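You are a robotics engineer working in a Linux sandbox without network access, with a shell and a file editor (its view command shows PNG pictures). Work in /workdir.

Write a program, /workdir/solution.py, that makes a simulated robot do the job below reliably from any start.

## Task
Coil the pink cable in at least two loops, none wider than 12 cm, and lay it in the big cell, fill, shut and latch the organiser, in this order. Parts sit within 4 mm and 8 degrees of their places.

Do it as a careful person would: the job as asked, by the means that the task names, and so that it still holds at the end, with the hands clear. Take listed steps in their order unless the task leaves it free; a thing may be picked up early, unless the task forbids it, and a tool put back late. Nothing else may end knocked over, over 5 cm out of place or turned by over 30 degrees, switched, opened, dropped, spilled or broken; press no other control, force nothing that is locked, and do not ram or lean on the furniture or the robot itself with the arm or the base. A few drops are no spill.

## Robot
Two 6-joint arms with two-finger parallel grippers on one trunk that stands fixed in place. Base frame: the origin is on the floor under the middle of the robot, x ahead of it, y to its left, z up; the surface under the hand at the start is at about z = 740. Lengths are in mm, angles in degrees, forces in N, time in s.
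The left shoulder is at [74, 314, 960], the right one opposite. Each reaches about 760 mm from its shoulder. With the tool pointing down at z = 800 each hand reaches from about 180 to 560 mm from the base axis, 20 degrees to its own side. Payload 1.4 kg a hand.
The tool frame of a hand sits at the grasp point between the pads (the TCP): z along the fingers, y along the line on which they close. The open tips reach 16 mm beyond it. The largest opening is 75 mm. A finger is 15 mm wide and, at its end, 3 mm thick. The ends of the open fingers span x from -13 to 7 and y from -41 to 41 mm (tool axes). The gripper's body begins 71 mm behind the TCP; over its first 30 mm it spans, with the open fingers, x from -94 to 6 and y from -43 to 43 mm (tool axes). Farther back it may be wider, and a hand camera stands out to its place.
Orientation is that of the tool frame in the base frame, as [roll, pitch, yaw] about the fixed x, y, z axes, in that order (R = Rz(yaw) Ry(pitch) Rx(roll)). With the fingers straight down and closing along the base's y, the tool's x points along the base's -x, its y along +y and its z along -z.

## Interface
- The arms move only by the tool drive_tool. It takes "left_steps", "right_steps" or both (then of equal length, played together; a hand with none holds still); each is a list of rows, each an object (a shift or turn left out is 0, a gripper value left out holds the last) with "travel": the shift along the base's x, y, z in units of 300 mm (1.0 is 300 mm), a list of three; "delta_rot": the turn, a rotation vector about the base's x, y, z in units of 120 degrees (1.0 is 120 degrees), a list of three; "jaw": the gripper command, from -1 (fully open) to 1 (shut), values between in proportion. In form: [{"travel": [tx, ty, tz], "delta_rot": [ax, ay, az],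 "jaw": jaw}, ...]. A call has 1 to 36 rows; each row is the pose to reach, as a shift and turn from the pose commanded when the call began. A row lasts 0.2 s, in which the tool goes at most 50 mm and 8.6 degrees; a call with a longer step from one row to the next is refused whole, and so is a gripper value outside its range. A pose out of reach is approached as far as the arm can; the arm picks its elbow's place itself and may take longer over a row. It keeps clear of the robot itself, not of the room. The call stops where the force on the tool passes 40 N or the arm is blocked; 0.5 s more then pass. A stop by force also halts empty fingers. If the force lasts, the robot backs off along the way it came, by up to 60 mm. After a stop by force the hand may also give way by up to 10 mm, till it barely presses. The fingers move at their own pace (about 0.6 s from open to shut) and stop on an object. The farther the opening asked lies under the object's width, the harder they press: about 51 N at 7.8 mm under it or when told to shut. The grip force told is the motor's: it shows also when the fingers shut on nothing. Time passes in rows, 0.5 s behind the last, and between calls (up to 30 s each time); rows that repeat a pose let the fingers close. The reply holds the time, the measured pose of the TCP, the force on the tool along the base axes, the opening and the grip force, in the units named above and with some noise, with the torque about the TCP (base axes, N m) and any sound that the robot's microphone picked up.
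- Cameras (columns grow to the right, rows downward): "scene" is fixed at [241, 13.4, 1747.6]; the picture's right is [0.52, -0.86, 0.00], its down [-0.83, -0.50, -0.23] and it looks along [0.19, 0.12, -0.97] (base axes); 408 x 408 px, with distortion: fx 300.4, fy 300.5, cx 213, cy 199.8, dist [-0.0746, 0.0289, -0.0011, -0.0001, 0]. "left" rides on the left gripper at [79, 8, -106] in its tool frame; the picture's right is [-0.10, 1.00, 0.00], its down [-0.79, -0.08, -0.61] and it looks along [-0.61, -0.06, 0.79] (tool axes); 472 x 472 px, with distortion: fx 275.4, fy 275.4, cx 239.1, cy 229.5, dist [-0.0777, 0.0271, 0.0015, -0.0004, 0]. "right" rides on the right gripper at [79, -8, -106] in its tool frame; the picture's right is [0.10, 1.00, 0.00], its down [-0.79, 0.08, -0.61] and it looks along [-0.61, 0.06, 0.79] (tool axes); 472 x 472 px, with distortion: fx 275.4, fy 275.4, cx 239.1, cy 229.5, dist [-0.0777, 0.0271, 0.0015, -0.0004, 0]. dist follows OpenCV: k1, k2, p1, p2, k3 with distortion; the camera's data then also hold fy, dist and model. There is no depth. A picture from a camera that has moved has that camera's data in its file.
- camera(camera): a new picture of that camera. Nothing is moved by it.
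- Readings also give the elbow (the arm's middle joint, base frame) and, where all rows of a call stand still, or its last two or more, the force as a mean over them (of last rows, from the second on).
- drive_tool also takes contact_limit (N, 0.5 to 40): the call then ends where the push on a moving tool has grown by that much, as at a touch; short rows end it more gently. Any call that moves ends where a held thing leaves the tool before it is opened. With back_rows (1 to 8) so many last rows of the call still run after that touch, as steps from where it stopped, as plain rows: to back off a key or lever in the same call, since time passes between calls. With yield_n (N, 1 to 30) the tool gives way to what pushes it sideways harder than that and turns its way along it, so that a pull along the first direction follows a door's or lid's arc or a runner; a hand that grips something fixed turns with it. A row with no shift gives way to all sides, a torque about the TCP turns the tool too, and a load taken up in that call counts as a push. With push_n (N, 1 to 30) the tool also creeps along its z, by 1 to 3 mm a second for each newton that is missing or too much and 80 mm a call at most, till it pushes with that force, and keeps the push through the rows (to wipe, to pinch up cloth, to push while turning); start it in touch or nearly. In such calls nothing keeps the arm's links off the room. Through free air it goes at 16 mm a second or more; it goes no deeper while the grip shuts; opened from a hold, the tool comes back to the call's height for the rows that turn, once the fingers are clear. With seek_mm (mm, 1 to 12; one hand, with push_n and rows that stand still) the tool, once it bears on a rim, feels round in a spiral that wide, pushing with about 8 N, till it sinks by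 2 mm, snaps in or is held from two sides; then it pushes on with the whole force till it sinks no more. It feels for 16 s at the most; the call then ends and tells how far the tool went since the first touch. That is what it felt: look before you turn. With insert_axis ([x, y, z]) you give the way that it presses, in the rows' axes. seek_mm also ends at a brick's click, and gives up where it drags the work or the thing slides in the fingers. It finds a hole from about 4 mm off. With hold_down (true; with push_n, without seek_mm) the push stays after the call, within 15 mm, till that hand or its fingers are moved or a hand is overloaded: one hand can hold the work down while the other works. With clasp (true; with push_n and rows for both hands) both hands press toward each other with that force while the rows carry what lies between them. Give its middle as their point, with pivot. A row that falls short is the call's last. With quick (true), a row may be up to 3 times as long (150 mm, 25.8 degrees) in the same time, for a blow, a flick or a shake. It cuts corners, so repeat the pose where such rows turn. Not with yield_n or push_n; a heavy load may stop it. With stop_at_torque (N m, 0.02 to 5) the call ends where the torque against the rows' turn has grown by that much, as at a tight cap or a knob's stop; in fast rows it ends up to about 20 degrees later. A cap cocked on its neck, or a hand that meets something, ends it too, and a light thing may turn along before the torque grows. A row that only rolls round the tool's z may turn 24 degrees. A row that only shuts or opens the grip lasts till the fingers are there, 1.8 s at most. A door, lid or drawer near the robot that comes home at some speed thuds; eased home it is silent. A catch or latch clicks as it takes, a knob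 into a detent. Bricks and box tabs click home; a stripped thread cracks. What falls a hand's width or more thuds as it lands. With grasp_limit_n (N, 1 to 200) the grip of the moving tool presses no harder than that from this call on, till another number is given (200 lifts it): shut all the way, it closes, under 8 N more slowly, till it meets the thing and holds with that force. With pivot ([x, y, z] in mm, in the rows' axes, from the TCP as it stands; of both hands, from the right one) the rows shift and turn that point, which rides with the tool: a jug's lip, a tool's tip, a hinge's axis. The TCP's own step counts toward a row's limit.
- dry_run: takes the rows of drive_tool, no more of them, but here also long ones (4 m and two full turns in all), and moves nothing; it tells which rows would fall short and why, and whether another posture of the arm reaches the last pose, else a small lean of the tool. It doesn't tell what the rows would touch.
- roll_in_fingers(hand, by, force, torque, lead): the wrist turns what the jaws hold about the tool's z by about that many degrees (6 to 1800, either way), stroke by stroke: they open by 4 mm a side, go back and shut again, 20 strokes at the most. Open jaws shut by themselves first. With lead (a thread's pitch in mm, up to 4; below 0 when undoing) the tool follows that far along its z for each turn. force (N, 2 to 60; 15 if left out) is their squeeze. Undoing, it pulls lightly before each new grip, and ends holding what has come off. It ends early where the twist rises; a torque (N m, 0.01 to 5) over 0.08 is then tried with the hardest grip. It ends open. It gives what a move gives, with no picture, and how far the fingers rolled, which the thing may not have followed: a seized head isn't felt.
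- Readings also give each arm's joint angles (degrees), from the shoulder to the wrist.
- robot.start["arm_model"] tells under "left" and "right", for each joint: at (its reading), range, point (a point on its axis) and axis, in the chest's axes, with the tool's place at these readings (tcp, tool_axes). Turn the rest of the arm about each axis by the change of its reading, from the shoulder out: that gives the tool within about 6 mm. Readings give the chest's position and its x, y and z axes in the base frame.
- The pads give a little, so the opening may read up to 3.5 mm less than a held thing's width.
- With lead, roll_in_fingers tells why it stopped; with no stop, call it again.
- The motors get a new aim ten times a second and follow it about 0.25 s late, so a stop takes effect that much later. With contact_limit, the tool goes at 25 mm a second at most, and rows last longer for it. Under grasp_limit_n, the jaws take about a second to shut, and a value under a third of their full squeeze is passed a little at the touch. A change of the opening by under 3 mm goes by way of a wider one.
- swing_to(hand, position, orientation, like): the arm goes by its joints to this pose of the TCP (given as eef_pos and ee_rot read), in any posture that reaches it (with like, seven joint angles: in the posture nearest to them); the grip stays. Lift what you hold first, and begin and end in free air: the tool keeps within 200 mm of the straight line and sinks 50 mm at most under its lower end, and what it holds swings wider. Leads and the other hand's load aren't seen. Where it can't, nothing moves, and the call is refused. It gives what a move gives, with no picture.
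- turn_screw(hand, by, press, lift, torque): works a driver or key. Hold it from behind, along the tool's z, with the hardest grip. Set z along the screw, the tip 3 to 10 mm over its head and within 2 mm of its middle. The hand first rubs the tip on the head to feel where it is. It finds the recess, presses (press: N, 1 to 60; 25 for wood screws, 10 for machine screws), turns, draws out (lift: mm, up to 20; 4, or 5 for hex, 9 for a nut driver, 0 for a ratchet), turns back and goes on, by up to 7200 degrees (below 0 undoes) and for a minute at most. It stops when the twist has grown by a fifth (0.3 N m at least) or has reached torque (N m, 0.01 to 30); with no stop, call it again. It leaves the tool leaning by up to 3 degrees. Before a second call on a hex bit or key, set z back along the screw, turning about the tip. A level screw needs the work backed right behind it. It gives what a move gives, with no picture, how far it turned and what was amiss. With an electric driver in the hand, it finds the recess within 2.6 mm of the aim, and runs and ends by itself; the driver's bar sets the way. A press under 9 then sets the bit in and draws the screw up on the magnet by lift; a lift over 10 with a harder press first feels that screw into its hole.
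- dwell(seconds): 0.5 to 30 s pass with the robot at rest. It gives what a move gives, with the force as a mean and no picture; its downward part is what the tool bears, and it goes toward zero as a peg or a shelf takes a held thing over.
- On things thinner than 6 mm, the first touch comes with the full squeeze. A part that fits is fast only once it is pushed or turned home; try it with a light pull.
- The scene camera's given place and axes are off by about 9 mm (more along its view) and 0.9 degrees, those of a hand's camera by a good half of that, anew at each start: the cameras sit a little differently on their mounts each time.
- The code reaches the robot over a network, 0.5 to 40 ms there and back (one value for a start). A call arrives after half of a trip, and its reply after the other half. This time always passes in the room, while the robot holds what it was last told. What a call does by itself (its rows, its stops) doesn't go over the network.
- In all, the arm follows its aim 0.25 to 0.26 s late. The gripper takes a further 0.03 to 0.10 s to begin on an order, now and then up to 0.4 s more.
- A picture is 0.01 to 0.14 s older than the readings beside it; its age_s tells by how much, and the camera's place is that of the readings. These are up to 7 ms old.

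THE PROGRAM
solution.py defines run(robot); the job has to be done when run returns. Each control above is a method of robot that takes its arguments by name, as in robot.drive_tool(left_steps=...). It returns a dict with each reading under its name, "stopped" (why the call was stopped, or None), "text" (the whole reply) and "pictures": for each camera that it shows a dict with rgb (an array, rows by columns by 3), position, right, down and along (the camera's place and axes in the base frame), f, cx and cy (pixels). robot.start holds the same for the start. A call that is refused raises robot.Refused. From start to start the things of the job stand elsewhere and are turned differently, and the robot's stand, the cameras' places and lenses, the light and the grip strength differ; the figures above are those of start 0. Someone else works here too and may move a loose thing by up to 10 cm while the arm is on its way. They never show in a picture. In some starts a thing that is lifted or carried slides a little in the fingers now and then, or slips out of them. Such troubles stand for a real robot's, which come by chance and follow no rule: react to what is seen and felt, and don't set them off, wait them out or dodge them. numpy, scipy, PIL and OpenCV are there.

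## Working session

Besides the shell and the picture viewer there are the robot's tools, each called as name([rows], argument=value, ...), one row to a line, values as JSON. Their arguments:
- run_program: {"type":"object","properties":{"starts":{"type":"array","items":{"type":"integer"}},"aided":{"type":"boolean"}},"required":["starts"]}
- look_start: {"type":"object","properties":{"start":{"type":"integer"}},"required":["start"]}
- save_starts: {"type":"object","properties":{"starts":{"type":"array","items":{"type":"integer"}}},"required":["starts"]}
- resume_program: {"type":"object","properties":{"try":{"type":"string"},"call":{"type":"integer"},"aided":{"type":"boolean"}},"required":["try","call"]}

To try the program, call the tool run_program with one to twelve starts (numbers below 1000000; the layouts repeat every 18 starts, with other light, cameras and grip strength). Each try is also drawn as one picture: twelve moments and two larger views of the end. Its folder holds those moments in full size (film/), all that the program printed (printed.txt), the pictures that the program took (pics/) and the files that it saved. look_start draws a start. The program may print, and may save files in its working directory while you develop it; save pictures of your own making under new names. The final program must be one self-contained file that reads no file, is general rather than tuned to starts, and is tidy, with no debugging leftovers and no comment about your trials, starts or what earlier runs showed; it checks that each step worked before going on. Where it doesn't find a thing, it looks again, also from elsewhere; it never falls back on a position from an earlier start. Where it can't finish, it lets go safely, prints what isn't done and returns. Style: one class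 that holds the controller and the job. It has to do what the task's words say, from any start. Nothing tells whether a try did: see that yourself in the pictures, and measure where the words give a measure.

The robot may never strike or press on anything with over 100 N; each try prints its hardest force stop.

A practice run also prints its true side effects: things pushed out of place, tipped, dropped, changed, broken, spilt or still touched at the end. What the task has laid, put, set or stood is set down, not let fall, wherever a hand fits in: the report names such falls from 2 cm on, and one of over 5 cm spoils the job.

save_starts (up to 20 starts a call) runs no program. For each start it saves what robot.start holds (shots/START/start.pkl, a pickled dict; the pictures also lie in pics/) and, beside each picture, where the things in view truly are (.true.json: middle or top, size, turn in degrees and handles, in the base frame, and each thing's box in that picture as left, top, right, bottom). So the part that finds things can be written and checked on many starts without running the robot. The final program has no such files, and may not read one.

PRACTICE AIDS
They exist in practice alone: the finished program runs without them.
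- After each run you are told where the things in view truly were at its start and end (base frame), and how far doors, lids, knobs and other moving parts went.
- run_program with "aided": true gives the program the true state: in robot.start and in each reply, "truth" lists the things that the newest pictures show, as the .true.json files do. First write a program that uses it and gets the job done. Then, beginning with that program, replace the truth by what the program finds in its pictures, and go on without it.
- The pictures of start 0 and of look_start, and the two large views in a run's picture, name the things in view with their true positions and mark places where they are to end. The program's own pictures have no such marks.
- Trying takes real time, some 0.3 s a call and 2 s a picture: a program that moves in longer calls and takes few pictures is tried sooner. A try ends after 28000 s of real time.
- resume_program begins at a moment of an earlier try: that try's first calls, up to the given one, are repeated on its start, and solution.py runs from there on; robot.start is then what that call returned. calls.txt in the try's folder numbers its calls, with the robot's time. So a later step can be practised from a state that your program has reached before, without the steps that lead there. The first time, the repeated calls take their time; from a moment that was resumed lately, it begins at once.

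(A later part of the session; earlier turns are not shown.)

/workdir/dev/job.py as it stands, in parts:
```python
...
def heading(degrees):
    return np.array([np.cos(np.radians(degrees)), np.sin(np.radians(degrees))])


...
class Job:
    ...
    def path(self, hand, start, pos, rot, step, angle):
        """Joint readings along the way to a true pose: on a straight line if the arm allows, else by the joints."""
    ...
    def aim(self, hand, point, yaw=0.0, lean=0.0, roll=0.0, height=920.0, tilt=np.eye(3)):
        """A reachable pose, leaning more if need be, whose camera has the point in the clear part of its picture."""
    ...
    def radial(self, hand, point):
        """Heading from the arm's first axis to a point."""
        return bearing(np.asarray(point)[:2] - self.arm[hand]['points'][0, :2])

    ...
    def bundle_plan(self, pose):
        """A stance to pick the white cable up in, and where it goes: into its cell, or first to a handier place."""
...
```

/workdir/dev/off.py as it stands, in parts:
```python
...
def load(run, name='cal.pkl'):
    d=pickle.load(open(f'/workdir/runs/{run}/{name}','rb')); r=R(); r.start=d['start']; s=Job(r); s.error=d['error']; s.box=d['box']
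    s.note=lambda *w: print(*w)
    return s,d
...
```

```bash
cd /workdir; sed -n 1220,1540p dev/job.py
```

```text
        return None

    def kink(self, sense, length):
        """Bend the end of one half of the cable, so that it keeps a hook, and leave that turned toward the cell."""
        pull = self.pull(sense)
        for place, bend in LOBES[sense]['kinks']:
            for attempt in range(6):
                if sense > 0 and attempt in (2, 4):
                    self.keep_parked()
                grip = self.grip_tail(sense, place)
                if not grip:
                    if attempt % 2:
                        self.straighten(sense, length)
                    continue
                (shape, along, yaw, lean, course), held = grip, self.tip('left')[:2]
                straight = yaw + wrap(pull - course)
                spot = held + (length - along - 25) * heading(pull)
                self.sweep('right', [(*self.tip('right')[:2], TABLE + 12, yaw), (*spot, TABLE + 12, straight + 15 * sense)], lean)
                reach = self.tauten(pull)
                self.note('taut', reach and round(reach + along), round(length))
                if reach:
                    break
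                self.put_down([(*spot, TABLE + 8, straight)], lean)
                self.ends[sense] = spot + self.plug_of(shape) @ turn('z', yaw - straight)[:2, :2]
                self.check_anchor()
            else:
                raise self.Failed('the end of the pink cable could not be gripped')
            spot, length, bent = held + (reach - 10) * heading(pull), reach + along - 5, straight + sense * bend
            self.sweep('right', [(*(spot + 10 * heading(pull)), TABLE + 12, straight + 40 * sense), (*spot, TABLE + 12, bent)], lean)
            self.kinks[sense].append(along + 5)
            if len(self.kinks[sense]) == len(LOBES[sense]['kinks']):
                self.turn_round(sense, length - along, grip, bent)
            else:
                spot += 10 * heading(pull + 90 * sense) - 35 * heading(pull)
                self.put_down([(*spot, TABLE + 8, bent - 10 * sense)], lean)
                self.ends[sense] = spot + self.plug_of(shape) @ turn('z', yaw - bent + 20 * sense)[:2, :2]

    def check_anchor(self):
        if not self.holds('left'):
            raise self.Failed('the pink cable slipped from the left hand')

    def lay(self, sense, yaw, lean, turned):
        """Raise the held end high, turn it round and lower it into the big cell, so that its half forms a loop."""
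        plan = LOBES[sense]
        way = np.array([(x * sense, y, TABLE + z, yaw + sense * max(0, total - turned)) for x, y, z, total in plan['path']])
        way[:, :2] = self.box[:2] + way[:, :2] @ turn('z', -plan['yaw'])[:2, :2]
        self.sweep('right', [(*self.tip('right')[:2], TABLE + 80, yaw), way[0]], lean, (0, -15))
        if not self.holds('right'):
            self.let_go('right')
            return False
        self.anchor(plan['yaw'], *plan['hold'][0])
        self.sweep('right', way, lean, (0, -15))
        self.anchor(plan['yaw'], *plan['hold'][1])
        self.sink('right', TABLE + 10)
        self.ends[sense] = self.box[:2]
        self.let_go('right')
        self.rise('right', 880)
        self.anchor(plan['yaw'], *plan['hold'][2])
        return True

    def lobe(self, sense, length):
        """Make one half of the cable into a loop in the big cell, while the left hand holds the middle."""
        plan = LOBES[sense]
        self.anchor(*plan['anchor'])
        self.kink(sense, length)
        self.view_cell()
        for stroke in range(10):
            grip, stance, turned = self.grip_tail(sense, plan['grip']), None, 260
            if grip:
                _, along, yaw, lean, course = grip
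                stance, turned = (yaw, lean), self.wound(sense, course)
                room = sense * (self.radial('right', self.box) - yaw) + 120
                self.note('stroke', sense, 'turned', round(turned), 'can', round(turned + room))
                if turned + room < plan['path'][-1][3] - 40:
                    self.turn_round(sense, length - along - 30, grip, yaw)
                    continue
            elif stroke % 4 == 1:
                self.straighten(sense, length)
            elif stroke % 4 == 3:
                stance = self.grip_strand(sense)
            if stance and self.lay(sense, *stance, turned):
                if self.lies_inside(sense):
                    return
                self.note('REDO')
                self.check_anchor()
                self.anchor(*plan['anchor'])
                self.straighten(sense, length)
                if sense > 0:
                    self.keep_parked()
        raise self.Failed('the pink cable could not be laid in a loop')

    def view_cell(self, hand='right'):
        """Look down on the big cell, as straight as a hand can, and take the organiser's pose anew."""
        goals = [self.aim(hand, self.box[:2], yaw=self.box[2] - SIDE[hand] * aside, lean=lean, height=height)
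                 for aside, lean, height in product((0, 25, -25, -50, 50), (-14, -8), (920, 895))]
        goals = sorted(filter(None, goals), key=lambda goal: np.linalg.norm((goal[0] + goal[1] @ CAMERA - self.box)[:2]) // 25)
        for goal in goals[:5:2]:
            self.move(hand, *goal, jaw=75, hold=1)
            view = self.picture(hand)
            if self.relocate(view):
                return view
        raise self.Failed('the organiser was not found again')

    def inside(self, view, places):
        """How far inside the big cell's walls something may be that shows at these places on the level of their top."""
        eye = self.camera(view)[0]
        return np.maximum(self.in_cell(places), self.in_cell(eye[:2] + (places - eye[:2]) * (eye[2] - TABLE - 4) / (eye[2] - RIM)))

    def overhang(self, view, plug):
        """How far a plug sticks out over the big cell's walls."""
        point, pointing, width = plug
        return -self.inside(view, point + np.arange(-9, 1.3 * width + 1)[:, None] * heading(pointing)).min()

    def outline(self, view):
        """Points on the outline of all the pink in and round the big cell, on the level of the top of its walls."""
        mask = ndi.binary_opening(np.nan_to_num(self.pink_map(view, self.box[:2], 140, RIM + 3 + self.lift)) > 0.33)
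        labels = ndi.label(ndi.binary_dilation(mask, iterations=2))[0] * mask
        mask &= np.bincount(labels.ravel())[labels] > 150       # smaller specks are reflections in the walls
        return np.argwhere(mask & ~ndi.binary_erosion(mask)) + self.box[:2] - 140

    def lies_inside(self, sense):
        """Put the plug of a half that has been laid into the big cell; False if it lies too far out for that."""
        for attempt in range(3):
            view = self.view_cell()
            self.save(view, ('cellB' if sense > 0 else 'cellA') + '_' * attempt)
            plug = self.own_plug(view, self.box[:2], 140, sense, RIM + 3 + self.lift)
            self.note('laid', plug and round(self.overhang(view, plug), 1), np.sum(self.inside(view, self.outline(view)) < -5))
            if plug is None and (sense > 0 or self.inside(view, self.outline(view)).min(initial=0) < -12):
                plug = self.find_plug(sense, 4)
                plug = plug if plug and self.in_cell(plug[0]) < -10 else None
            if plug is None or self.in_cell(plug[0]) > -10 and self.overhang(view, plug) < 6:
                return True
            if self.in_cell(plug[0]) < -110 or attempt == 2:
                return self.in_cell(plug[0]) > -15
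            self.tuck(*plug, sense)

    def spill(self, view, slack):
        """Place, heading and thickness of a piece of the pink cable that seems to reach over the big cell's walls, or None."""
        for plug in self.plugs(view, self.box[:2], 140, RIM + 3 + self.lift):
            if self.overhang(view, plug) > 6 + slack:
                return plug
            if self.overhang(view, plug) > slack - 0.5:
                return min(plug[0] + np.arange(-9, 20)[:, None] * heading(plug[1]), key=self.in_cell), plug[1], 0
        cells = self.outline(view)
        depth = self.inside(view, cells)
        self.note('spill', view['hand'], np.sort(depth)[[0, 8, 30]], np.round(self.local(self.camera(view)[0])))
        if np.sum(depth < -slack) < 9:
            return None
        far = cells[depth.argmin()]
        if depth.min() < -15:
            view = self.look(view['hand'], far, yaw=0.6 * self.radial(view['hand'], far), lean=10, height=950)
            for plug in self.plugs(view, far, 140, self.draped(far)) if view else ():
                if self.in_cell(plug[0]) < -8:
                    return plug
        near = cells[np.linalg.norm(cells - far, axis=1) < 18]
        axis = np.linalg.svd(near - near.mean(0), full_matrices=False)[2][0]
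        return near.mean(0), bearing(axis * np.sign(axis @ (near.mean(0) - self.box[:2]))), 0

    def tuck(self, point, pointing, thick, sense=0):
        """Put a piece that sticks out back into the big cell, a plug with a turn along its loop; False if it is not gripped."""
        sense = sense or (1 if thick < 13.5 else -1)
        if thick:
            grip = self.grip_plug((point, pointing, thick), sense)
        else:
            point = self.locate_strand(point, pointing, ['right'], 3)
            grip = point is not None and self.plug_stance(point, pointing, sense, 27)
            grip = grip and self.pinch_strand('right', point, facing(*grip[:2]), 8) and grip
        self.note('tuck', point, round(pointing), round(thick), grip, self.opening('right'))
        if not grip:
            return False
        (yaw, lean, pointing), tip = grip, self.tip('right')
        side, radius = bearing(tip[:2] - self.box[:2]), np.linalg.norm(tip[:2] - self.box[:2])
        advance = np.clip(1.35 * (radius - 50), 15, 120) * bool(thick)
        swing = sense * np.clip(100 + wrap(sense * (side - pointing) + advance), 0, 200) * bool(thick)
        between, spot = (self.box[:2] + r * heading(side + sense * share * advance) for r, share in ((15 + radius / 2, 0.5), (30, 1)))
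        self.note('swing', round(radius), round(advance), round(swing))
        self.sweep('right', [(*tip[:2], max(tip[2], RIM) + 12, yaw), (*between, RIM + 22, yaw + 0.6 * swing),
                             (*spot, RIM + 14, yaw + 1.1 * swing), (*spot, TABLE + 12, yaw + swing)], lean, step=20)
        self.sink('right', TABLE + 11)
        self.ends[sense] = spot
        self.let_go('right', 16)
        return True

    def wipe(self, point):
        """Push a piece that lies on a wall into the big cell with the shut fingers, and press it down there."""
        back, left = self.local(point)
        side = 90 * np.sign(left) if abs(left) - 65 > abs(back) - 61 else 180 * (back < 0)
        out, along = heading(self.box[2] + side), heading(self.box[2] + side + 90)
        wall, aside = 67 if side % 180 else 63, np.clip((point - self.box[:2]) @ along, -46, 46)
        start, low = max((point - self.box[:2]) @ out - wall, 0) + 16, RIM + {0: 3, 90: 2}.get(side, -4)
        stops = ((start, 1, RIM + 30, 0), (start, 1, low, 0), (4, 1, low, 0), (3, 1, RIM + 2, 0), (-12, 0.85, RIM + 2, 10),
                 (-14, 0.8, RIM - 12, 28), (-34, 0.8, RIM + 16, 32))
        for slant, hand, pitch, flip in product((1, 0.5, 0, -0.5), HANDS[::-1], (0, -12, 12, -24, 24), (-90, 90)):
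            poses = []
            for beyond, share, height, lean in stops:
                rot = turn(np.r_[along, 0], -slant * lean if slant > 0 else -30 * slant) @ facing(self.box[2] + side + flip * np.sign(aside or 1), pitch)
                poses.append((self.resting(hand, self.box[:2] + (wall + beyond) * out + share * aside * along, rot, 4, height), rot))
            if all(self.reachable(hand, *pose) for pose in poses):
                break
        else:
            self.note('no wipe', side)
            return False
        self.park(OTHER[hand])
        self.approach(hand, *poses[0], jaw=0)
        misses = []
        for pos, rot in poses:
            self.move(hand, self.target[hand][0] + pos - self.pose(hand)[0], rot, step=8, angle=5)
            self.move(hand, self.target[hand][0] + np.clip(pos - self.pose(hand)[0], -8, 8), step=8)
            misses.append(np.round([(self.pose(hand)[0] - pos)[:2] @ out, self.pose(hand)[0][2] - pos[2]]))
        self.note('wipe', hand, slant, side, round(aside), round(start), pitch, flip, *misses)
        self.rise(hand, 860)
        return True

    def wind(self):
        """Hold the middle of the pink cable over the big cell and lay each half round in it."""
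        middle = self.take_middle()
        lengths = {-1: middle, 1: CABLE - 30 - middle}
        if not self.anchor(*LOBES[1]['anchor']):
            raise self.Failed('the left hand cannot hold the cable over the big cell')
        if min(np.linalg.norm(self.ends[1] - place) for place in (self.ends[-1], self.parking())) < 110:
            self.straighten(1, lengths[1])
        self.move_plug(-1, self.parking(), -85)
        self.keep(lengths=lengths)
        for sense in (1, -1):
            self.lobe(sense, lengths[sense])
        self.park('right')
        if self.in_cell(self.tip('left')) < 8:
            self.rise('left', self.target['left'][0][2] + 30)
            self.anchor(24, 32, 42, 12)
        self.anchor(24, 32, 12, 12)
        self.let_go('left')
        self.park('left')

    def coil(self):
        """Coil the pink cable in the big cell."""
        self.wind()
        for attempt in range(7):
            for hand in HANDS[::-1]:
                self.park(OTHER[hand])
                view = self.view_cell(hand)
                self.save(view, 'cell' if hand == 'right' else 'cellL')
                self.save(view, 'cell%d' % attempt)
                spill = self.spill(view, 2 * max(attempt - 1, 0))
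                if spill:
                    self.park('left')
                    pinch = spill[2] and attempt % 3 < 2 or self.in_cell(spill[0]) < -22
                    if not (pinch and self.tuck(*spill)) and not self.wipe(spill[0]) and not pinch:
                        self.tuck(*spill)
                    break
            else:
                return
        raise self.Failed('the pink cable does not lie coiled in the big cell')

    def release(self):
        """Set down what the hands hold, and take them away."""
        for hand in HANDS[::-1]:
            if self.opening(hand) < 20:
                tip = self.tip(hand)
                self.rise(hand, self.target[hand][0][2] - max(0, tip[2] - self.relief(tip) - 18))
                self.let_go(hand)
            self.park(hand)

    # ---------------------------------------------------------------- the white cable

    def bundle_match(self, view, pose, camera, part):
        """How well the white cable's pattern at a pose (x, y, heading of its back, lift) correlates with a view."""
        pixels = self.project(view, self.placed(BUNDLE[part], pose), camera)
        seen = ndi.map_coordinates(view['bright'], pixels.T[::-1], order=1)
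        return np.corrcoef(np.exp(seen), BUNDLE_SHADE[part])[0, 1] if seen.min() > 0 else 0.0

    def fit_bundle(self, view, pose, steps=(3, 3, 8, 0), part=slice(None)):
        """Score and pose of the best match of the white cable near a pose."""
        camera, pose = self.camera(view), np.array(pose, float)
        best = self.bundle_match(view, pose, camera, part)
        for scale in (1, 1, 1, 0.5, 0.5, 0.5, 0.25, 0.25, 0.12, 0.12, 0.06):
            for step, sign in product(np.diag(steps)[np.nonzero(steps)], (scale, -scale)):
                score = self.bundle_match(view, pose + sign * step, camera, part)
                if score > best:
                    best, pose = score, pose + sign * step
        return best, pose

    def spot_bundle(self, view, centre, half):
        """Score and pose of the loose white cable in a view, searched this far round a place."""
        centre = np.asarray(centre, float)[:2]
        top = self.overhead(view, np.exp(view['bright']), centre, half + 30, 755.0, cell=2.0)
        places = centre + 2.0 * np.stack(np.mgrid[:len(top) - 30, :len(top) - 30], -1) - 2 * (half // 2)
        back, left = self.local(places)
        weight = np.where(self.off_box(places) > 0, 1, 0.8) * (ndi.minimum_filter(top, 25)[15:-15, 15:-15] > 0)
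        weight[np.hypot(back + SMALL_CELL[1], left - SMALL_CELL[0]) < 25] = 0       # the cable that is packed already
        pattern = np.full((65, 65), 0.3, np.float32)
        pattern[tuple(np.int32(BUNDLE[:, 1::-1] + 32).clip(0, 64).T)] = BUNDLE_SHADE
        best = (0.0, np.r_[centre, 0, 0])
        for yaw in range(0, 360, 12):
            turned = ndi.rotate(ndi.gaussian_filter(pattern, 1.0), yaw, reshape=False, order=1, cval=0.3)[2:-2:2, 2:-2:2]
            score = cv2.matchTemplate(top, turned, cv2.TM_CCOEFF_NORMED) * weight
            if score.max() > best[0]:
                best = score.max(), np.r_[places.reshape(-1, 2)[score.argmax()], yaw, 0]
        score, pose = self.fit_bundle(view, best[1])
        return score - 0.1 * (self.off_box(pose) == 0 and self.local(pose)[0] > HINGE), pose

    def find_bundle(self, last):
        """Pose of the loose white cable from a close view, looking first where it was last; or None."""
        places = [np.array([x, self.box[1] + y]) for x, y in ((310, 270), (450, 270), (300, 400), (450, 400), (290, 130), (self.box[0] + 100, 0))]
        for place in last + places:
            view = self.look('left', place[:2], yaw=0.6 * self.radial('left', place), lean=5, height=930)
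            score, pose = self.spot_bundle(view, place, 230) if view else (0, None)
            for aside in (0, 40) if score > 0.4 else ():
                radial = self.radial('left', pose)
                view = self.look('left', pose[:2] + 20 * heading(radial), yaw=radial + aside, height=845)
                score, found = self.spot_bundle(view, pose, 110) if view else (0, None)
                self.note('bundle', round(score, 2), found)
                if score > 0.5:
                    return found
        return None

    def bundle_grip(self, pose, flip, lean, roll=0.0):
        """Pose of the left hand on the wide plug of the white cable."""
        rot, point = facing(pose[2] - 90 + flip, lean, roll), self.placed(WHITE_PLUG, pose)
        return self.resting('left', point, rot, 14, point[2]), rot

    def can_grip(self, pose, *stance):
```

```bash
cd /workdir; sed -n 1540,1873p dev/job.py; cat dev/ed.py dev/mk.sh dev/s.sh
```

```text
    def can_grip(self, pose, *stance):
        pos, rot = self.bundle_grip(pose, *stance)
        return all(self.reachable('left', pos + [0, 0, up], rot) for up in (-5, 60))

    def bundle_place(self):
        return np.r_[self.placed(SMALL_CELL)[:2], self.box[2], 2.0]

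    def spare_place(self, yaw):
        """A pose on the table, left of the organiser, in which the white cable can be gripped anew."""
        places = np.linspace([330, self.box[1] + 150], [330, self.box[1] + 400], 51)
        return np.r_[places[np.argmax(self.off_box(places) > 70)], yaw, 0]

    def bundle_plan(self, pose):
        """A stance to pick the white cable up in, and where it goes: into its cell, or first to a handier place."""
        stances = [(flip, lean) for lean in (8, 0, 18, -10, 28) for flip in (0, 180)]
        for stance in stances:
            if self.can_grip(pose, *stance) and self.can_grip(self.bundle_place(), *stance):
                return (*stance, 0), self.bundle_place()
        for roll, stance, aside in product((0, 10, -10, 20, -20, 30, -30), stances, (0, 30, -30, 60, -60, 85, -85)):
            handy = self.spare_place(self.radial('left', self.spare_place(0)) + 90 + aside)
            if self.can_grip(pose, *stance, roll) and self.can_grip(handy, *stance) and self.can_grip(handy, 0, 8):
                return (*stance, roll), handy
        raise self.Failed('the white cable is out of reach')

    def take_bundle(self, pose, stance):
        """Pinch the white cable by its wide plug, after a look from right above; gives the hand's height over it."""
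        pos, rot = self.bundle_grip(pose, *stance)
        self.approach('left', pos, rot, jaw=75)
        self.move('left', pos + [0, 0, 40], rot, step=20, hold=1)
        view = self.picture('left')
        if self.off_box(pose) == 0:
            (back, left), swing = self.local(pose), pose[2] - self.box[2]
            score = self.relocate(view, 24, 6)
            seen = np.r_[self.placed([left, back, 0])[:2], self.box[2] + swing, 0]
        else:
            score, seen = self.fit_bundle(view, pose)
        self.note('close', score, seen - pose)
        if score < 0.42:
            return None
        seen[3] = pose[3]
        pos, rot = self.bundle_grip(seen, *stance)
        width = self.pinch('left', self.placed(WHITE_PLUG, seen), rot, 24, WHITE_PLUG[2] + seen[3], firmly=False, gently=seen[3] > 0)
        self.note('white', np.round(stance), width, self.pose('left')[0] - pos)
        return self.pose('left')[0][2] - pos[2] if 11 < width < 17 else None

    def held_miss(self, stance, over, aside):
        """Shift and turn that bring the held white cable over its cell, from the holes in its plug and the cell's rim."""
        view = self.picture('left')
        self.relocate(view, 24, 6)
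        pos, rot = self.pose('left')
        pose = np.r_[0, 0, bearing(rot[:2, 1]) + stance[0], -over]
        pose += np.insert(pos - self.bundle_grip(np.r_[pose[:3], 0], *stance[:2])[0], 2, 0)
        holes = self.placed(HOLES, pose)
        top = ndi.gaussian_filter(self.overhead(view, view['bright'], holes, (9, 11), holes[2], pose[2], 0.5), 1.0)
        dark = np.min([np.roll(top, (a, b), (0, 1)) + np.roll(top, (-a, -b), (0, 1))
                       for a, b in ((0, 4), (4, 0), (3, 3), (3, -3))], 0) / 2 - top
        pair = np.minimum(dark[4:-16], dark[16:-4])[:, 4:-4]
        back, left = (np.array(np.unravel_index(pair.argmax(), pair.shape)) - (np.array(pair.shape) - 1) / 2) / 2
        self.note('holes', round(pair.max(), 2), left, back)
        if pair.max() > 0.18:
            pose[:2] = self.placed([left, back, 0], pose)[:2]
        return self.placed(SMALL_CELL + aside)[:2] - pose[:2], wrap(self.box[2] - pose[2])

    def shift_bundle(self, miss, swing, height):
        """Shift and turn the held white cable, and bring the hand to a height; gives how far the hand ends from that."""
        now, (sent, rot) = self.pose('left')[0], self.target['left']
        self.move('left', sent + [*miss, height - now[2]], turn('z', swing) @ rot, step=6, hold=1)
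        return self.pose('left')[0] - [*(now[:2] + miss), height]

    def centre_bundle(self, stance, over, heights):
        """Bring the held white cable to the middle of its cell by sight, and down onto its floor."""
        floor = self.bundle_grip(self.bundle_place(), *stance[:2])[0][2] + over
        for height in heights:
            miss, swing = self.held_miss(stance, over, RELEASE)
            self.shift_bundle(np.clip(miss, -4, 4), np.clip(swing, -4, 4), floor + height)
            self.note('centre', miss, round(swing, 1))
        return self.opening('left') > 11

    def set_bundle(self, goal, stance, over):
        """Carry the white cable to a place and lower it there, into the organiser by sight; False if it is lost."""
        self.rise('left', self.pose('left')[0][2] + 45)
        pos, rot = self.bundle_grip(goal, *stance[:2])
        floor = pos[2] + over
        self.move('left', pos + [0, 0, 48], rot, step=25, angle=6)
        if self.opening('left') < 11:
            return False
        self.move('left', pos + [0, 0, 40], step=15, hold=1)
        if self.off_box(goal) > 0:
            self.shift_bundle([0, 0], 0, floor - 3)
            return self.opening('left') > 11
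        for aside in ((0, 0), (0, -2.5), (3.5, 0), (-3.5, 0), (0, 2.5)):
            miss, swing = self.held_miss(stance, over, [*aside, 0])
            rest = self.shift_bundle(miss, swing, floor + 38)
            for height in (35, 32, 12):
                rest = self.shift_bundle(-rest[:2], 0, floor + height)
            self.note('down', aside, miss, round(swing, 1), rest)
            if self.opening('left') < 11:
                return False
            if rest[2] < 7.5:
                return self.centre_bundle(stance, over, (4, 2, -2))
            self.move('left', self.target['left'][0] + [0, 0, 36], step=15, hold=1)
        return self.set_bundle(self.spare_place(self.box[2]), stance, over)

    def packed_bundle(self):
        """Pose of the white cable in its cell, with whether it sits right; None if it is not there."""
        view = self.view_box('left', SMALL_CELL, 855)
        lift = [0, 0, 0, 2 + self.lift]
        score, pose = self.fit_bundle(view, self.spot_bundle(view, self.bundle_place(), 30)[1] + lift, (1, 1, 3, 0))
        clear, rear = self.fit_bundle(view, np.r_[self.placed(SMALL_CELL * [1, -1, 1])[:2], self.box[2], 0] + lift, (1, 1, 3, 0))
        pose[3] = 2.0
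        miss = self.bundle_place() - pose
        self.note('packed', round(score, 2), round(clear, 2), np.array(self.local(pose)), round(wrap(miss[2]), 1), round(miss[3], 1), np.array(self.local(rear)))
        if score < 0.45:
            return None, False
        return pose, score > 0.85 * clear and np.linalg.norm(miss[:2]) < 3.3 and abs(wrap(miss[2]) - 1.5) < 5

    def fill(self):
        """Set the loose white cable in the empty small cell, the same way round as the other one."""
        self.park('right')
        self.make_room()
        pose, last = None, []
        for attempt in range(10):
            pose = self.find_bundle(last) if pose is None else pose
            if pose is None:
                continue
            stance, goal = self.bundle_plan(pose)
            over = self.take_bundle(pose, stance)
            seated = np.linalg.norm((pose - goal)[:2]) < 6 and abs(wrap(pose[2] - goal[2])) < 14 and attempt % 3
            carried = over is not None and (self.centre_bundle(stance, over, (3, 2, -2)) if seated else self.set_bundle(goal, stance, over))
            self.grip('left', min(self.opening('left') + 9, 23), hold=1)
            self.move('left', self.target['left'][0] + [0, 0, 70], step=20)
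            last, boxed, pose = [goal if carried else self.tip('left')], self.off_box(goal if carried else pose) == 0, None
            if boxed:
                pose, right = self.packed_bundle()
                self.spy('packed')
                if right:
                    return
        raise self.Failed('the white cable does not sit in its cell')

    # ---------------------------------------------------------------- the lid and the latches

    def view_box(self, hand, point=(33, 0, 0), height=890):
        """Look at a point of the organiser and take the organiser's pose anew; gives the view."""
        for aside, more in ((0, 0), (30, 0), (-30, 40), (0, 80)):
            place = self.placed(point)[:2]
            view = self.look(hand, place, yaw=self.radial(hand, place) + SIDE[hand] * aside, height=height + more)
            if view and self.relocate(view):
                return view
        raise self.Failed('the organiser was not found again')

    def wall_grip(self, radius, lean, angle=LID_OPEN, box=None):
        """Pose of the left hand as it pinches the lid's left wall, with the lid at this angle."""
        box = self.box if box is None else box
        rot = facing(box[2], lean + LID_OPEN - angle)
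        return self.placed([134.5, *lid_point(radius, 1, angle)], box) - rot @ PAD, rot

    def wall_stance(self, angles, boxes):
        """Radius and lean with which the left hand can hold the lid at these angles and places, or None."""
        for lean, radius in product((5, 15, 25, -8), (90, 70, 105)):
            if all(self.reachable('left', *self.wall_grip(radius, lean, angle, box), 6) for angle, box in product(angles, boxes)):
                return radius, lean
        return None

    def take_lid(self, radius, lean):
        """Pinch the left wall of the open lid; False if the fingers do not find it."""
        pos, rot = self.wall_grip(radius, lean)
        self.approach('left', pos, rot, jaw=24)
        if 0.4 < self.pinch('left', pos + rot @ PAD, rot, 24, lid_point(radius, 6)[1], firmly=False, gently=True) < 4:
            return True
        self.note('no wall', self.opening('left'))
        self.let_go('left')
        return False

    def prop(self, hand, angles, depths, outside):
        """Poses in which the shut fingers, coming from their side, touch the lid's edge on its outside or inside."""
        sideways = np.r_[heading(self.box[2] + 90), 0]
        for roll, lean in sorted(product((50, 40, 60), (0, 12, -12, 24, -24, 36, -36)), key=lambda pair: abs(pair[0] - 50) + abs(pair[1])):
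            rot, poses = facing(self.box[2], lean, -SIDE[hand] * roll), []
            for angle, depth in zip(angles, depths):
                normal = np.r_[heading(self.box[2]) * np.sin(np.radians(angle)), np.cos(np.radians(angle))] * (1 if outside else -1)
                edge = self.placed([33.3 + SIDE[hand] * 100, *lid_point(100, 8 * outside, angle)])
                section = np.array([[x, y, 0] for x in (7, -9 - depth) for y in (-5, 5)]) @ rot.T
                section -= np.outer(section @ sideways, rot[:, 2]) / (rot[:, 2] @ sideways)
                poses.append((edge + (depth - TIP) * rot[:, 2] - (section @ normal).min() * normal, rot))
            if all(self.reachable(hand, *pose) for pose in poses):
                return poses
        return None

    def lid_plan(self):
        """How the left hand raises the lid, the right one pushes it over and the left one lowers it."""
        return (self.wall_stance((LID_OPEN, 160, 132), [self.box]), self.prop('right', (148, 134, 118, 103, 88, 76, 66), [30] * 7, True),
                self.prop('left', (62, 48, 35, 24, 15), (30, 30, 26, 18, 10), False))

    def latch_pose(self, hand, back, height):
        """Pose with the near fingertip at a point before a latch, and the far one over the lid."""
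        rot = turn(np.r_[heading(self.box[2] + 90), 0], -14.5) @ facing(self.box[2] - 90 * SIDE[hand])
        return self.placed([LATCHES[hand], back, height]) - TIP * rot[:, 2] + SIDE[hand] * 36 * rot[:, 1], rot

    def handy(self, box):
        """Whether the hands could fill, shut and latch the organiser if it stood there."""
        now, self.box = self.box, box
        good = (all(self.reachable(hand, *self.latch_pose(hand, -80, height)) for hand, height in product(HANDS, (750, 790)))
                and self.can_grip(self.bundle_place() - [8, 0, 0, 0], 0, 8) and None not in self.lid_plan())
        self.box = now
        return good

    def make_room(self):
        """Slide the organiser by its lid, if the hands cannot work on it where it stands, and no farther than they need."""
        for attempt in range(3):
            self.park('left')
            middle = self.placed([33, 0, 0])[:2]
            for shift, swing in sorted(product(range(-40, 81, 8), range(-30, 31, 5)), key=lambda pair: np.hypot(pair[0], 1.8 * pair[1])):
                goal = np.r_[middle + [shift, 0] - 33 * heading(self.box[2] + swing + 90), self.box[2] + swing]
                if abs(goal[2]) <= abs(self.box[2]) + 5 and self.handy(goal):
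                    break
            else:
                raise self.Failed('the organiser stands out of reach')
            self.note('room', shift, swing)
            if shift == swing == 0:
                return
            goal += (goal - self.box) * 0.1
            stance = self.wall_stance([LID_OPEN], [self.box, goal])
            if stance and self.take_lid(*stance):
                self.drive('left', *[self.wall_grip(*stance, 185, box) for box in np.linspace(self.box, goal, 3)], step=10, angle=3)
                self.move('left', *self.wall_grip(*stance, box=goal), hold=1)
                self.let_go('left')
                self.box = goal
            self.view_box('left')
        self.park('left')

    def lid_state(self, view):
        """Whether the lid's lines in a view show it 'shut', 'upright' or 'open'."""
        def support(angle):
            found = self.edges(view, self.box, lid_lines(angle)[[1, 4, 5, 6, 7]], 2.5)
            return np.sum(np.abs(self.edge_terms(view, self.box, found)[0]) < 1.2)
        shut, upright, flat = (max(map(support, angles)) for angles in ((0, 3), range(72, 110, 3), (182, 185, LID_OPEN)))
        self.note('lid', shut, upright, flat)
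        scores = {'shut': max(shut, 52), 'upright': upright, 'open': flat}
        return max(scores, key=scores.get)

    def swing_lid(self, upright):
        """Raise the lid with the left hand, push it over with the right one, and ease it down with the left."""
        self.park('left')
        stance, push, catch = self.lid_plan()
        if stance is None or push is None:
            raise self.Failed('the lid is out of reach')
        if not upright:
            if not self.take_lid(*stance):
                self.rise('left', 900)
                return
            self.drive('left', *[self.wall_grip(*stance, angle) for angle in np.linspace(180, 132, 6)], step=15, angle=5)
            self.view_box('right', (-25, -15, 0), 900)
            push = self.lid_plan()[1] or push
            self.move('right', self.target['right'][0] + [0, -100, 20])
        right = np.r_[heading(self.box[2] - 90), 0]
        self.move('right', push[0][0] + 80 * right + [0, 0, 60], push[0][1], jaw=0)
        self.drive('right', (push[0][0] + 50 * right, push[0][1]), *push[:2], step=15)
        if not upright:
            self.grip('left', 24, hold=1)
            pos, rot = self.target['left']
            self.move('left', pos - 25 * rot[:, 2], step=10)
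            self.move('left', pos - 50 * rot[:, 2] - 70 * right + [0, 0, 30], jaw=0)
        catch = self.lid_plan()[2] or catch
        if catch:
            self.move('left', catch[0][0] - 60 * right, catch[0][1], jaw=0)
            self.move('left', *catch[0], step=20)
        self.drive('right', *push[2:], step=12)
        self.move('right', push[-1][0] + 70 * right + [0, 0, 50])
        if catch:
            self.drive('left', *catch[1:], step=12)
            self.move('left', catch[-1][0] - 35 * right + [0, 0, 2], step=8)
        self.park('right')
        self.rise('left', 900)

    def shut(self):
        """Shut the lid."""
        self.rise('left', 900)
        for attempt in range(5):
            state = self.lid_state(self.view_box('left', height=930))
            if state == 'shut':
                return
            if state == 'open':
                self.make_room()
            self.swing_lid(state == 'upright')
        raise self.Failed('the lid is not shut')

    def latch(self, hand):
        """Fold a latch down with the near finger, press the lid with the far one, and squeeze the latch home.

        It clicks as it meets its catch and again behind it; a click as the fingers leave means that it sprang back.
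        """
        self.park(OTHER[hand])
        start = self.clicks
        for attempt, press in enumerate((9, 13, 9, 16)):
            self.view_box(hand)
            self.move(hand, *self.latch_pose(hand, -73, 830), jaw=72)
            self.move(hand, *self.latch_pose(hand, -73, 787), step=15)
            lag = np.clip(self.pose(hand)[0] - self.target[hand][0], -8, 8)
            self.move(hand, self.latch_pose(hand, -72, 760)[0] - lag, step=5, hold=1)
            self.move(hand, self.latch_pose(hand, -72, 758 - press)[0] - lag, step=5)
            self.note('pressed', self.pose(hand)[0] - self.latch_pose(hand, -72, 758)[0])
            for width, force in ((67, 7), (63, 7), (59, 200), (52, 200)):
                if force < 200 or self.clicks < start + 2:
                    self.grip(hand, width, hold=3, grasp_limit_n=force)
            self.spy((self.clicks - start, self.opening(hand)))
            pressed = self.clicks
            self.move(hand, self.target[hand][0] + [0, 0, press + 4], step=5, grasp_limit_n=200)
            self.move(hand, self.target[hand][0] + [0, 0, 60], step=20, jaw=75)
            if self.clicks > pressed:
                start = self.clicks
            elif self.clicks >= start + (1 if attempt else 2):
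                return
            elif attempt == 1 and hand == 'left':       # with no click at all, the lid may still stand upright
                self.swing_lid(True)
        raise self.Failed(f'the {hand} latch did not click home')

    # ---------------------------------------------------------------- the job

    def run(self):
        """Take the steps in their order; where one cannot be finished, let go and tell what is left."""
        steps = [('find the organiser', self.survey), ('bring the organiser within reach', self.make_room),
                 ('coil the pink cable in the big cell', self.coil), ('put the white cable in its cell', self.fill),
                 ('shut the lid', self.shut), ('close the left latch', lambda: self.latch('left')),
                 ('close the right latch', lambda: self.latch('right'))]
        for k, (_, step) in enumerate(steps):
            try:
                step()
            except (self.Failed, self.robot.Refused) as trouble:
                print(f'Stopped: {trouble}. Not done: ' + '; '.join(name for name, _ in steps[k:]) + '.')
                self.note('FAILED', trouble)
                break
        else:
            self.note('DONE')
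        self.release()
class Ed:
    def __init__(s,f='/workdir/dev/job.py'): s.f=f; s.t=open(f).read()
    def put(s,a,b,new=''):
        i=s.t.index(a); j=s.t.index(b,i); s.t=s.t[:i]+new+s.t[j:]
    def rep(s,a,b):
        assert a in s.t, a
        s.t=s.t.replace(a,b)
    def save(s): open(s.f,'w').write(s.t)
cd /workdir; cat dev/job.py dev/$1.py dev/hook.py > solution.py; python -m py_compile solution.py
cd /workdir; date; for d in runs/$1_*; do echo "${d#runs/} tuck $(grep -c ' tuck' $d/log.txt) redo $(grep -c REDO $d/log.txt) str $(grep -c straighten $d/log.txt) short $(grep -c 'short:' $d/log.txt) turned $(grep -o 'turned [0-9]*' $d/log.txt | cut -c8- | tr '\n' ' ') $(grep -e COILED $d/log.txt | cut -d' ' -f1) $(grep -v '^$' $d/log.txt | tail -1 | sed 's/.*Failed://' | cut -c1-100)"; done
python - $1 <<'Q' 2>/dev/null
import cv2,numpy as np,glob,sys
ims=[]
for d in sorted(glob.glob(f'runs/{sys.argv[1]}_start*')):
    im=[cv2.imread(f'{d}/{n}.png') for n in ('cellB','cellA','cell')]; im=np.vstack([np.zeros((280,280,3),np.uint8) if i is None else cv2.resize(np.uint8(np.clip(i*(105/i.mean()),0,255)),(280,280),interpolation=cv2.INTER_AREA) for i in im])
    if not im.any(): continue
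    cv2.putText(im,d[14:],(4,18),0,.6,(0,255,255),2); cv2.circle(im,(140,700),99,(0,255,0),1); ims.append(im)
ims+=[ims[0]*0]*(-len(ims)%6)
cv2.imwrite('v/a.png',np.vstack([np.hstack(ims[k:k+6]) for k in range(0,len(ims),6)]))
Q
```

```bash
cd /workdir; for d in runs/07[456]_*; do echo -n "${d#runs/} L$(( ${d##*start} % 18 )) "; awk '/ own -1 /{o=$0} / tail (28|32|36|40) /{n++; if(n==2 || 0){}; print "  @" $0} ' $d/log.txt | tail -1 | cut -c1-90 | tr '\n' ' '; grep ' tail \(80\|84\|88\|92\|96\) ' $d/log.txt | tail -1 | grep -o 'bend.*' | tr '\n' ' '; grep ' taut' $d/log.txt | tail -3 | awk '{printf "%s ", $3}'; grep -c DONE $d/log.txt; done
```

```text
074_start100 L10   @329.9 tail 32 [ 152. -204.] -66 yaw 114 0 30 1.5 bend -54 bend 103 403 388 387 0
074_start101 L11   @300.8 tail 32 [ 102. -142.] -91 yaw 89 0 30 1.2 bend -100 bend 81 411 398 397 1
074_start102 L12   @492.2 tail 32 [ 153. -206.] -68 yaw 112 0 30 0.9 bend -39 bend 96 395 378 382 0
074_start105 L15   @329.0 tail 32 [ 160. -159.] -68 yaw 112 0 30 1.7 bend -65 bend 94 411 396 393 1
074_start107 L17   @269.6 tail 32 [ 145. -133.] -69 yaw 111 0 30 1.4 bend -71 bend 98 384 373 366 1
074_start90 L0   @323.4 tail 32 [ 123. -179.] -83 yaw 97 12 30 2.3 bend -62 bend 102 411 399 395 1
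074_start91 L1   @308.4 tail 32 [ 158. -159.] -66 yaw 114 0 30 1.6 bend -72 bend 87 416 403 397 1
074_start92 L2   @308.3 tail 32 [ 140. -151.] -78 yaw 102 0 30 0.7 bend -60 bend 72 423 410 404 1
074_start93 L3   @357.2 tail 32 [ 161. -170.] -61 yaw 119 0 30 1.7 bend -69 bend 90 382 363 360 1
074_start96 L6   @326.0 tail 32 [ 159. -160.] -68 yaw 112 0 30 1.2 bend -70 bend 86 397 385 385 1
074_start97 L7   @380.3 tail 32 [ 155. -204.] -58 yaw 122 0 30 0.8 bend -63 bend 92 407 394 392 1
074_start99 L9   @369.7 tail 32 [ 149. -184.] -62 yaw 118 0 30 1.3 bend -63 bend 92 400 385 382 1
075_start108 L0   @319.2 tail 32 [ 123. -186.] -78 yaw 102 0 30 1.6 bend -63 bend 105 417 405 396 1
075_start112 L4   @178.2 tail 40 [ 115. -283.] -56 yaw -56 0 30 1.1 bend -75 None 432 440 0
075_start113 L5   @336.0 tail 32 [ 175. -150.] -86 yaw 94 0 30 1.6 bend -40 bend 102 376 365 360 1
075_start114 L6   @315.5 tail 32 [ 162. -164.] -69 yaw 111 0 30 1.2 bend -69 bend 88 400 393 393 1
075_start116 L8   @294.1 tail 32 [ 145. -108.] -63 yaw 117 0 30 2.3 bend -73 bend 54 378 375 355 0
075_start117 L9   @356.0 tail 32 [ 158. -184.] -65 yaw 115 0 30 1.1 bend -59 bend 93 402 389 386 0
075_start118 L10   @330.8 tail 32 [ 152. -193.] -66 yaw 114 0 30 1.1 bend -58 bend 102 401 384 380 1
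075_start119 L11   @293.7 tail 32 [ 101. -144.] -97 yaw 83 0 30 1.3 bend -102 bend 92 416 410 399 0
075_start120 L12   @378.0 tail 32 [ 166. -196.] -85 yaw 95 0 30 1.6 bend -41 bend 104 400 387 385 1
075_start121 L13   @329.0 tail 32 [ 168. -171.] -92 yaw 88 12 30 2.2 bend -37 bend 82 418 401 394 1
075_start122 L14   @394.6 tail 32 [ 162. -150.] -60 yaw 120 0 30 1.9 bend -113 bend 82 406 394 391 1
075_start124 L16   @326.9 tail 32 [ 187. -157.] -89 yaw 91 0 30 1.0 bend -21 bend 117 403 391 386 1
076_start126 L0   @327.8 tail 32 [ 120. -183.] -78 yaw 102 0 30 1.1 bend -58 bend 93 417 397 399 1
076_start127 L1   @314.2 tail 32 [ 162. -166.] -70 yaw 110 0 30 0.8 bend -70 bend 94 408 397 395 1
076_start128 L2   @304.3 tail 32 [ 139. -150.] -80 yaw 100 0 30 1.2 bend -64 bend 96 417 401 396 1
076_start129 L3   @368.0 tail 28 [ 142. -150.] -62 yaw 97 24 30 1.5 bend -72 bend 83 376 366 363 1
076_start130 L4   @304.1 tail 32 [ 161. -141.] -70 yaw 110 0 30 1.4 bend -65 bend 111 407 397 392 0
076_start133 L7   @351.2 tail 32 [ 152. -191.] -64 yaw 116 0 30 1.5 bend -67 bend 97 409 393 386 1
076_start134 L8   @324.6 tail 32 [ 146. -108.] -61 yaw 119 0 30 2.0 bend -71 bend 50 381 377 310 0
076_start135 L9   @364.6 tail 32 [ 149. -186.] -62 yaw 118 0 30 1.3 bend -62 bend 99 399 388 384 1
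076_start137 L11   @320.1 tail 32 [ 106. -128.] -95 yaw 85 0 30 1.4 bend -97 bend 92 402 383 383 1
076_start138 L12   @527.6 tail 32 [ 162. -186.] -80 yaw 100 0 30 1.5 bend -43 bend 96 399 386 386 0
076_start141 L15   @348.0 tail 32 [ 157. -169.] -69 yaw 111 0 30 0.6 bend -66 bend 94 408 400 396 1
076_start143 L17   @276.0 tail 32 [ 152. -132.] -78 yaw 102 0 30 0.8 bend -68 bend 92 392 381 378 1
```

```bash
cd /workdir; cat dev/off.py; grep -v -e sweep -e holds runs/076_start134/log.txt | cut -c1-150 | sed -n 1,75p
```

```text
import pickle, sys, numpy as np, cv2, json, glob
sys.path.insert(0,'/workdir/dev')
from job import *
np.set_printoptions(precision=1, suppress=True, linewidth=200, legacy='1.25')
class R: pass
def load(run, name='cal.pkl'):
    d=pickle.load(open(f'/workdir/runs/{run}/{name}','rb')); r=R(); r.start=d['start']; s=Job(r); s.error=d['error']; s.box=d['box']
    s.note=lambda *w: print(*w)
    return s,d
def overlay(s,v,k=2):
    im=cv2.resize(np.uint8(np.clip(v['rgb'][...,::-1]*1.3,0,255)),None,fx=k,fy=k,interpolation=cv2.INTER_CUBIC)
    for a,b in LINES:
        for p in s.project(v,s.placed(np.linspace(a,b,14))): cv2.circle(im,tuple(np.int32((p+.5)*k*16-8)),20,(0,0,255),-1,cv2.LINE_AA,4)
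    return im
def sheet(ims,cols,path):
    ims=list(ims)
    while len(ims)%cols: ims.append(np.zeros_like(ims[0]))
    cv2.imwrite(path,np.vstack([np.hstack(ims[r:r+cols]) for r in range(0,len(ims),cols)]))
def startview(st,h):
    shot=st['pictures'][h]; rgb=np.asarray(shot['rgb'],np.float32)
    return dict(hand=h,rgb=rgb,dist=np.array(shot['dist'],float),focal=np.array([shot['f'],shot['fy']]),middle=np.array([shot['cx'],shot['cy']]),pos=np.array(shot['position'],float),rot=np.array([shot['right'],shot['down'],shot['along']],float).T,angles=np.array(st[h+'_joint angles'])[JOINTS],bright=np.log(cv2.GaussianBlur(0.6 * rgb[..., 2] + 0.4 * rgb[..., 1], (0, 0), 0.7) + 25))
def shot(k):
    st=pickle.load(open(f'/workdir/shots/{k}/start.pkl','rb')); r=R(); r.start=st; T={}
    for f in glob.glob(f'/workdir/shots/{k}/pics/*.true.json'):
        for t in json.load(open(f))['things']: T[t['name']]=t
    return Job(r),st,T
def fileview(f,h='right'):
    shot=json.load(open(f[:-4]+'.json')); rgb=cv2.imread(f)[...,::-1].astype(np.float32)
    return dict(hand=h,rgb=rgb,dist=np.array(shot['dist'],float),focal=np.array([shot['f'],shot['fy']]),middle=np.array([shot['cx'],shot['cy']]),pos=np.array(shot['position'],float),rot=np.array([shot['right'],shot['down'],shot['along']],float).T,pink=3 * (rgb @ np.float32([1, -1.5, 0.5])) / (rgb.sum(2) + 30),bright=np.log(cv2.GaussianBlur(0.6 * rgb[..., 2] + 0.4 * rgb[..., 1], (0, 0), 0.7) + 25))
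39.8 box [294.7 -13.2   0.3] [(35, 518), (36, 311), (32, 450), (29, 437), (34, 391), (35, 325), (34, 283), (36, 532), (31, 383), (32, 469), (31, 503),
39.8 CAL {}
57.9 room 8 0
75.1 relocate 33 274 [-3.8 -0.4 -0.7] 0.3
77.8 room 8 0
98.7 relocate 33 276 [-2.  -0.1 -0.4] 0.6
101.4 room 0 0
109.2 relocate 32 248 [-0.9  1.6  0.3] 0.2
109.2 cable [ 415. -219.] -4 17 0 1
111.4 own 1 [ 105. -265.] 11.0 0.0 2.5
112.8 grip [ 411.1 -277.1  744. ] -4 (-4.480537361861326, 0, -4.480537361861326)
126.3 grip [ 414.6 -217.1  744. ] -3 (-2.9367997070367666, 0, -2.9367997070367666)
156.0 relocate 32 245 [-0.1  0.5  0. ] 0.8
156.0 cable [ 489. -208.] -59 19 0 1
158.2 left grip (-12, array([   0.4, -125. ]), array([ 67.,  52., -12.]))
164.2 strand right [ 305.8 -136.6] 67 0.68 [ 305.8 -136.6  758. ]
167.9 line up -4 0.61
177.8 own -1 [ 172. -167.] 18.8 1.2 9.6
179.0 grip [ 477.  -177.6  744. ] -45 (-44.972557455988486, 0, -44.972557455988486)
191.7 STATE {'lengths': {-1: 396.0, 1: 459.0}}
196.1 own 1 [ 128. -337.] 11.0 0.7 4.0
197.2 own 1 [ 127. -333.] 13.0 0.9 4.0
204.8 tail 40 [ 121. -283.] -50 yaw -50 0 30 1.2 bend -90
209.2 taut 460 459
219.6 own 1 [  73. -336.] 11.0 0.4 4.1
220.8 own 1 [  72. -332.] 11.2 0.1 4.1
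227.8 tail 100 [ -25. -317.] -31 yaw -31 0 30 1.5 bend 55
232.6 taut 457 455
241.5 own 1 [  91. -224.] 11.8 0.5 3.1
242.7 own 1 [  89. -222.] 11.8 0.4 3.1
250.7 tail 164 [ -31. -260.] -64 yaw -64 0 30 1.2 bend 51
255.2 taut 459 452
260.6 turn round 290 197 178 26 36 101
270.5 relocate 16 160 [0.9 0.5 0.1] 9.0
272.7 own 1 [ -62. -160.] 11.2 0.6 4.1
272.7 traced 121 [-46.6 139. ] 1.0
272.7 hook 0.57 [8. 0.] -21
281.2 tail 136 [  57. -174.] 105 yaw -75 0 30 1.0 bend 51
281.2 stroke 1 turned 273 can 518
310.2 relocate 24 232 [ 0.3 -2.9 -0.3] 0.5
310.2 own 1 [44. 31.] 9.8 1.5 4.1
310.2 laid -9.4 110
314.1 own -1 [ 169. -148.] 18.7 1.8 12.5
315.3 own -1 [ 169. -145.] 17.4 0.4 10.7
324.6 tail 32 [ 146. -108.] -61 yaw 119 0 30 2.0 bend -71
329.1 taut 381 396
339.0 own -1 [  39. -259.] 17.0 0.4 10.1
340.2 own -1 [  37. -259.] 17.0 0.2 10.1
349.3 tail 92 [ 127. -236.] -86 yaw 94 0 30 1.5 bend 50
353.9 taut 377 376
365.9 own -1 [  78. -203.] 11.6 2.8 6.0
367.1 own -1 [  76. -209.] 11.0 1.5 5.7
367.1 no tail grip 152 [113.2 -50.4] 30 0.9090909090909091
368.3 own -1 [ -13. -238.] 10.3 3.1 6.0
369.5 own -1 [ -14. -233.] 10.3 1.5 6.0
377.7 tail 152 [  70. -119.] -90 yaw 90 0 30 1.5 bend -2
380.7 taut 310 372
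385.9 turn round 153 128 147 0 -11 -52
388.9 short: 47 []
397.3 short: 46 []
397.3 relocate 14 43 [ 1.9 16.  -3.2] 6.2
399.1 relocate 20 186 [1.3 2.6 0.8] -1.3
402.1 own -1 [-107.  -84.] 17.0 1.8 10.1
402.1 traced -96 [ 8.8 25.7] 0.8604651162790697
402.1 hook 0.23 [ 5. 15.] -63
402.1 no tail grip 128 [ 26.4 -44.7] 6 0.8421052631578947
403.4 own -1 [-104.  -82.] 16.9 1.7 10.0
404.6 own -1 [-107.  -83.] 17.0 0.3 10.1
404.6 no tail grip 128 [ 25.6 -27.7] 10 0.868421052631579
405.8 own -1 [-94. -83.] 7.0 1.6 7.1
407.2 grip [213.9 -93.9 744. ] 176 None
407.2 straighten None
411.6 strand right [222.9 -97.9] -4 0.71 [222.9 -98.9 750.5]
411.6 grip strand [222.9 -98.9 750.5]
414.9 line up 1 0.67
```

```bash
cd /workdir; grep -v -e sweep -e holds runs/076_start130/log.txt | cut -c1-150 | awk '$1>300 && $1<470' | head -48; cat > v/q77.py <<'Q'
import sys; sys.path.insert(0,'/workdir/dev')
from off import *
s,d=load('076_start138'); print(s.box)
for place in ((230,272),(230,392),(230,520),(219,377),(200,300),(180,400)):
    p=np.array(place,float)
    g=s.aim('left',p,yaw=0.6*s.radial('left',p),lean=5,height=930)
    r=s.radial('left',p); g2=s.aim('left',p+20*heading(r),yaw=r,height=845)
    ok=[]
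    for h in range(0,360,45):
        try: s.bundle_plan(np.r_[p,h,0]); ok.append(1)
        except Exception as e: ok.append(0)
    print(place,g and np.round(g[0]),g2 and np.round(g2[0]),ok)
Q
timeout 40 python v/q77.py; grep -i -m3 "white" runs/076_start138/log.txt | cut -c1-200
```

```text
304.1 tail 32 [ 161. -141.] -70 yaw 110 0 30 1.4 bend -65
309.0 taut 407 408
318.9 own -1 [  67. -278.] 16.0 0.4 8.7
320.1 own -1 [  65. -278.] 14.6 0.8 7.2
328.4 tail 88 [ 122. -251.] -105 yaw 75 0 30 1.6 bend 111
332.1 taut 397 402
341.5 own -1 [  35. -179.] 17.4 0.6 10.7
342.7 own -1 [  34. -179.] 17.0 0.2 10.1
352.0 tail 156 [ 121. -190.] -55 yaw 125 0 30 0.9 bend 99
357.3 taut 392 392
362.6 turn round 231 173 170 14 -11 -75
370.8 relocate 27 220 [-4.4  0.4 -1.1] 0.1
373.0 hook 0.36 [-25. -19.] -63
373.0 no tail grip 128 [   3.  -142.4] 8 1.0
378.9 own -1 [ 47. -72.] 13.0 3.0 3.3
380.5 own -1 [ 49. -73.] 11.0 1.5 2.6
380.5 no tail grip 128 [-25.3  10.5] 6 0.8947368421052632
381.8 own -1 [ 50. -73.] 11.0 1.4 2.6
386.2 strand right [ 373.1 -108.5] 0 0.54 [ 373.7 -104.6  748. ]
386.2 grip [ 373.7 -104.6  748. ] 0 (0.0030262388136890195, 0, 0.0030262388136890195)
394.9 straighten (0.0030262388136890195, 0, 0.0030262388136983245)
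398.7 short: 45 []
401.0 SOUND heard: thud
402.1 short: 47 []
404.7 own -1 [ 187. -146.] 10.7 3.6 5.9
406.1 no tail
407.3 own -1 [131. -90.] 7.9 2.8 6.9
408.8 own -1 [133. -82.] 7.9 1.5 6.9
408.8 no tail grip 128 [46.8 20.2] 30 0.9210526315789473
415.1 strand right [ 496.3 -116.2] -49 0.51 [ 492.4 -120.7  758. ]
415.1 grip strand [ 492.4 -120.7  758. ]
420.2 line up -2 0.5
430.1 short: 56 ['row 5 (right hand): the held thing left the tool; the commanded pose is now the measured one']
440.9 relocate 17 87 [ 53.5 -85.4 -25.6] -1.5
440.9 laid None 412
443.6 own -1 [-20. -31.] 14.2 3.1 4.0
459.3 relocate 22 138 [-0.8  1.6 -0.8] -6.6
459.3 spill right [-45.5 -44.8 -41.7] [-16.  -3.]
465.8 strand right [288.9 -74.8] -117 0.52 [299.6 -80.2 800.5]
[280.5 129.8  36.5]
(230, 272) [206. 274. 930.] [267. 266. 845.] [1, 1, 1, 1, 1, 1, 1, 1]
(230, 392) [207. 385. 930.] [263. 410. 845.] [1, 1, 1, 1, 1, 1, 1, 1]
(230, 520) [209. 507. 930.] [253. 550. 845.] [1, 1, 1, 1, 1, 1, 1, 1]
(219, 377) [195. 370. 930.] [253. 393. 845.] [1, 1, 1, 1, 1, 1, 1, 1]
(200, 300) [176. 300. 930.] [237. 300. 845.] [1, 1, 1, 1, 1, 1, 1, 1]
(180, 400) [158. 390. 930.] [209. 424. 845.] [1, 1, 1, 0, 0, 0, 1, 1]
834.9 FAILED the white cable does not sit in its cell
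```

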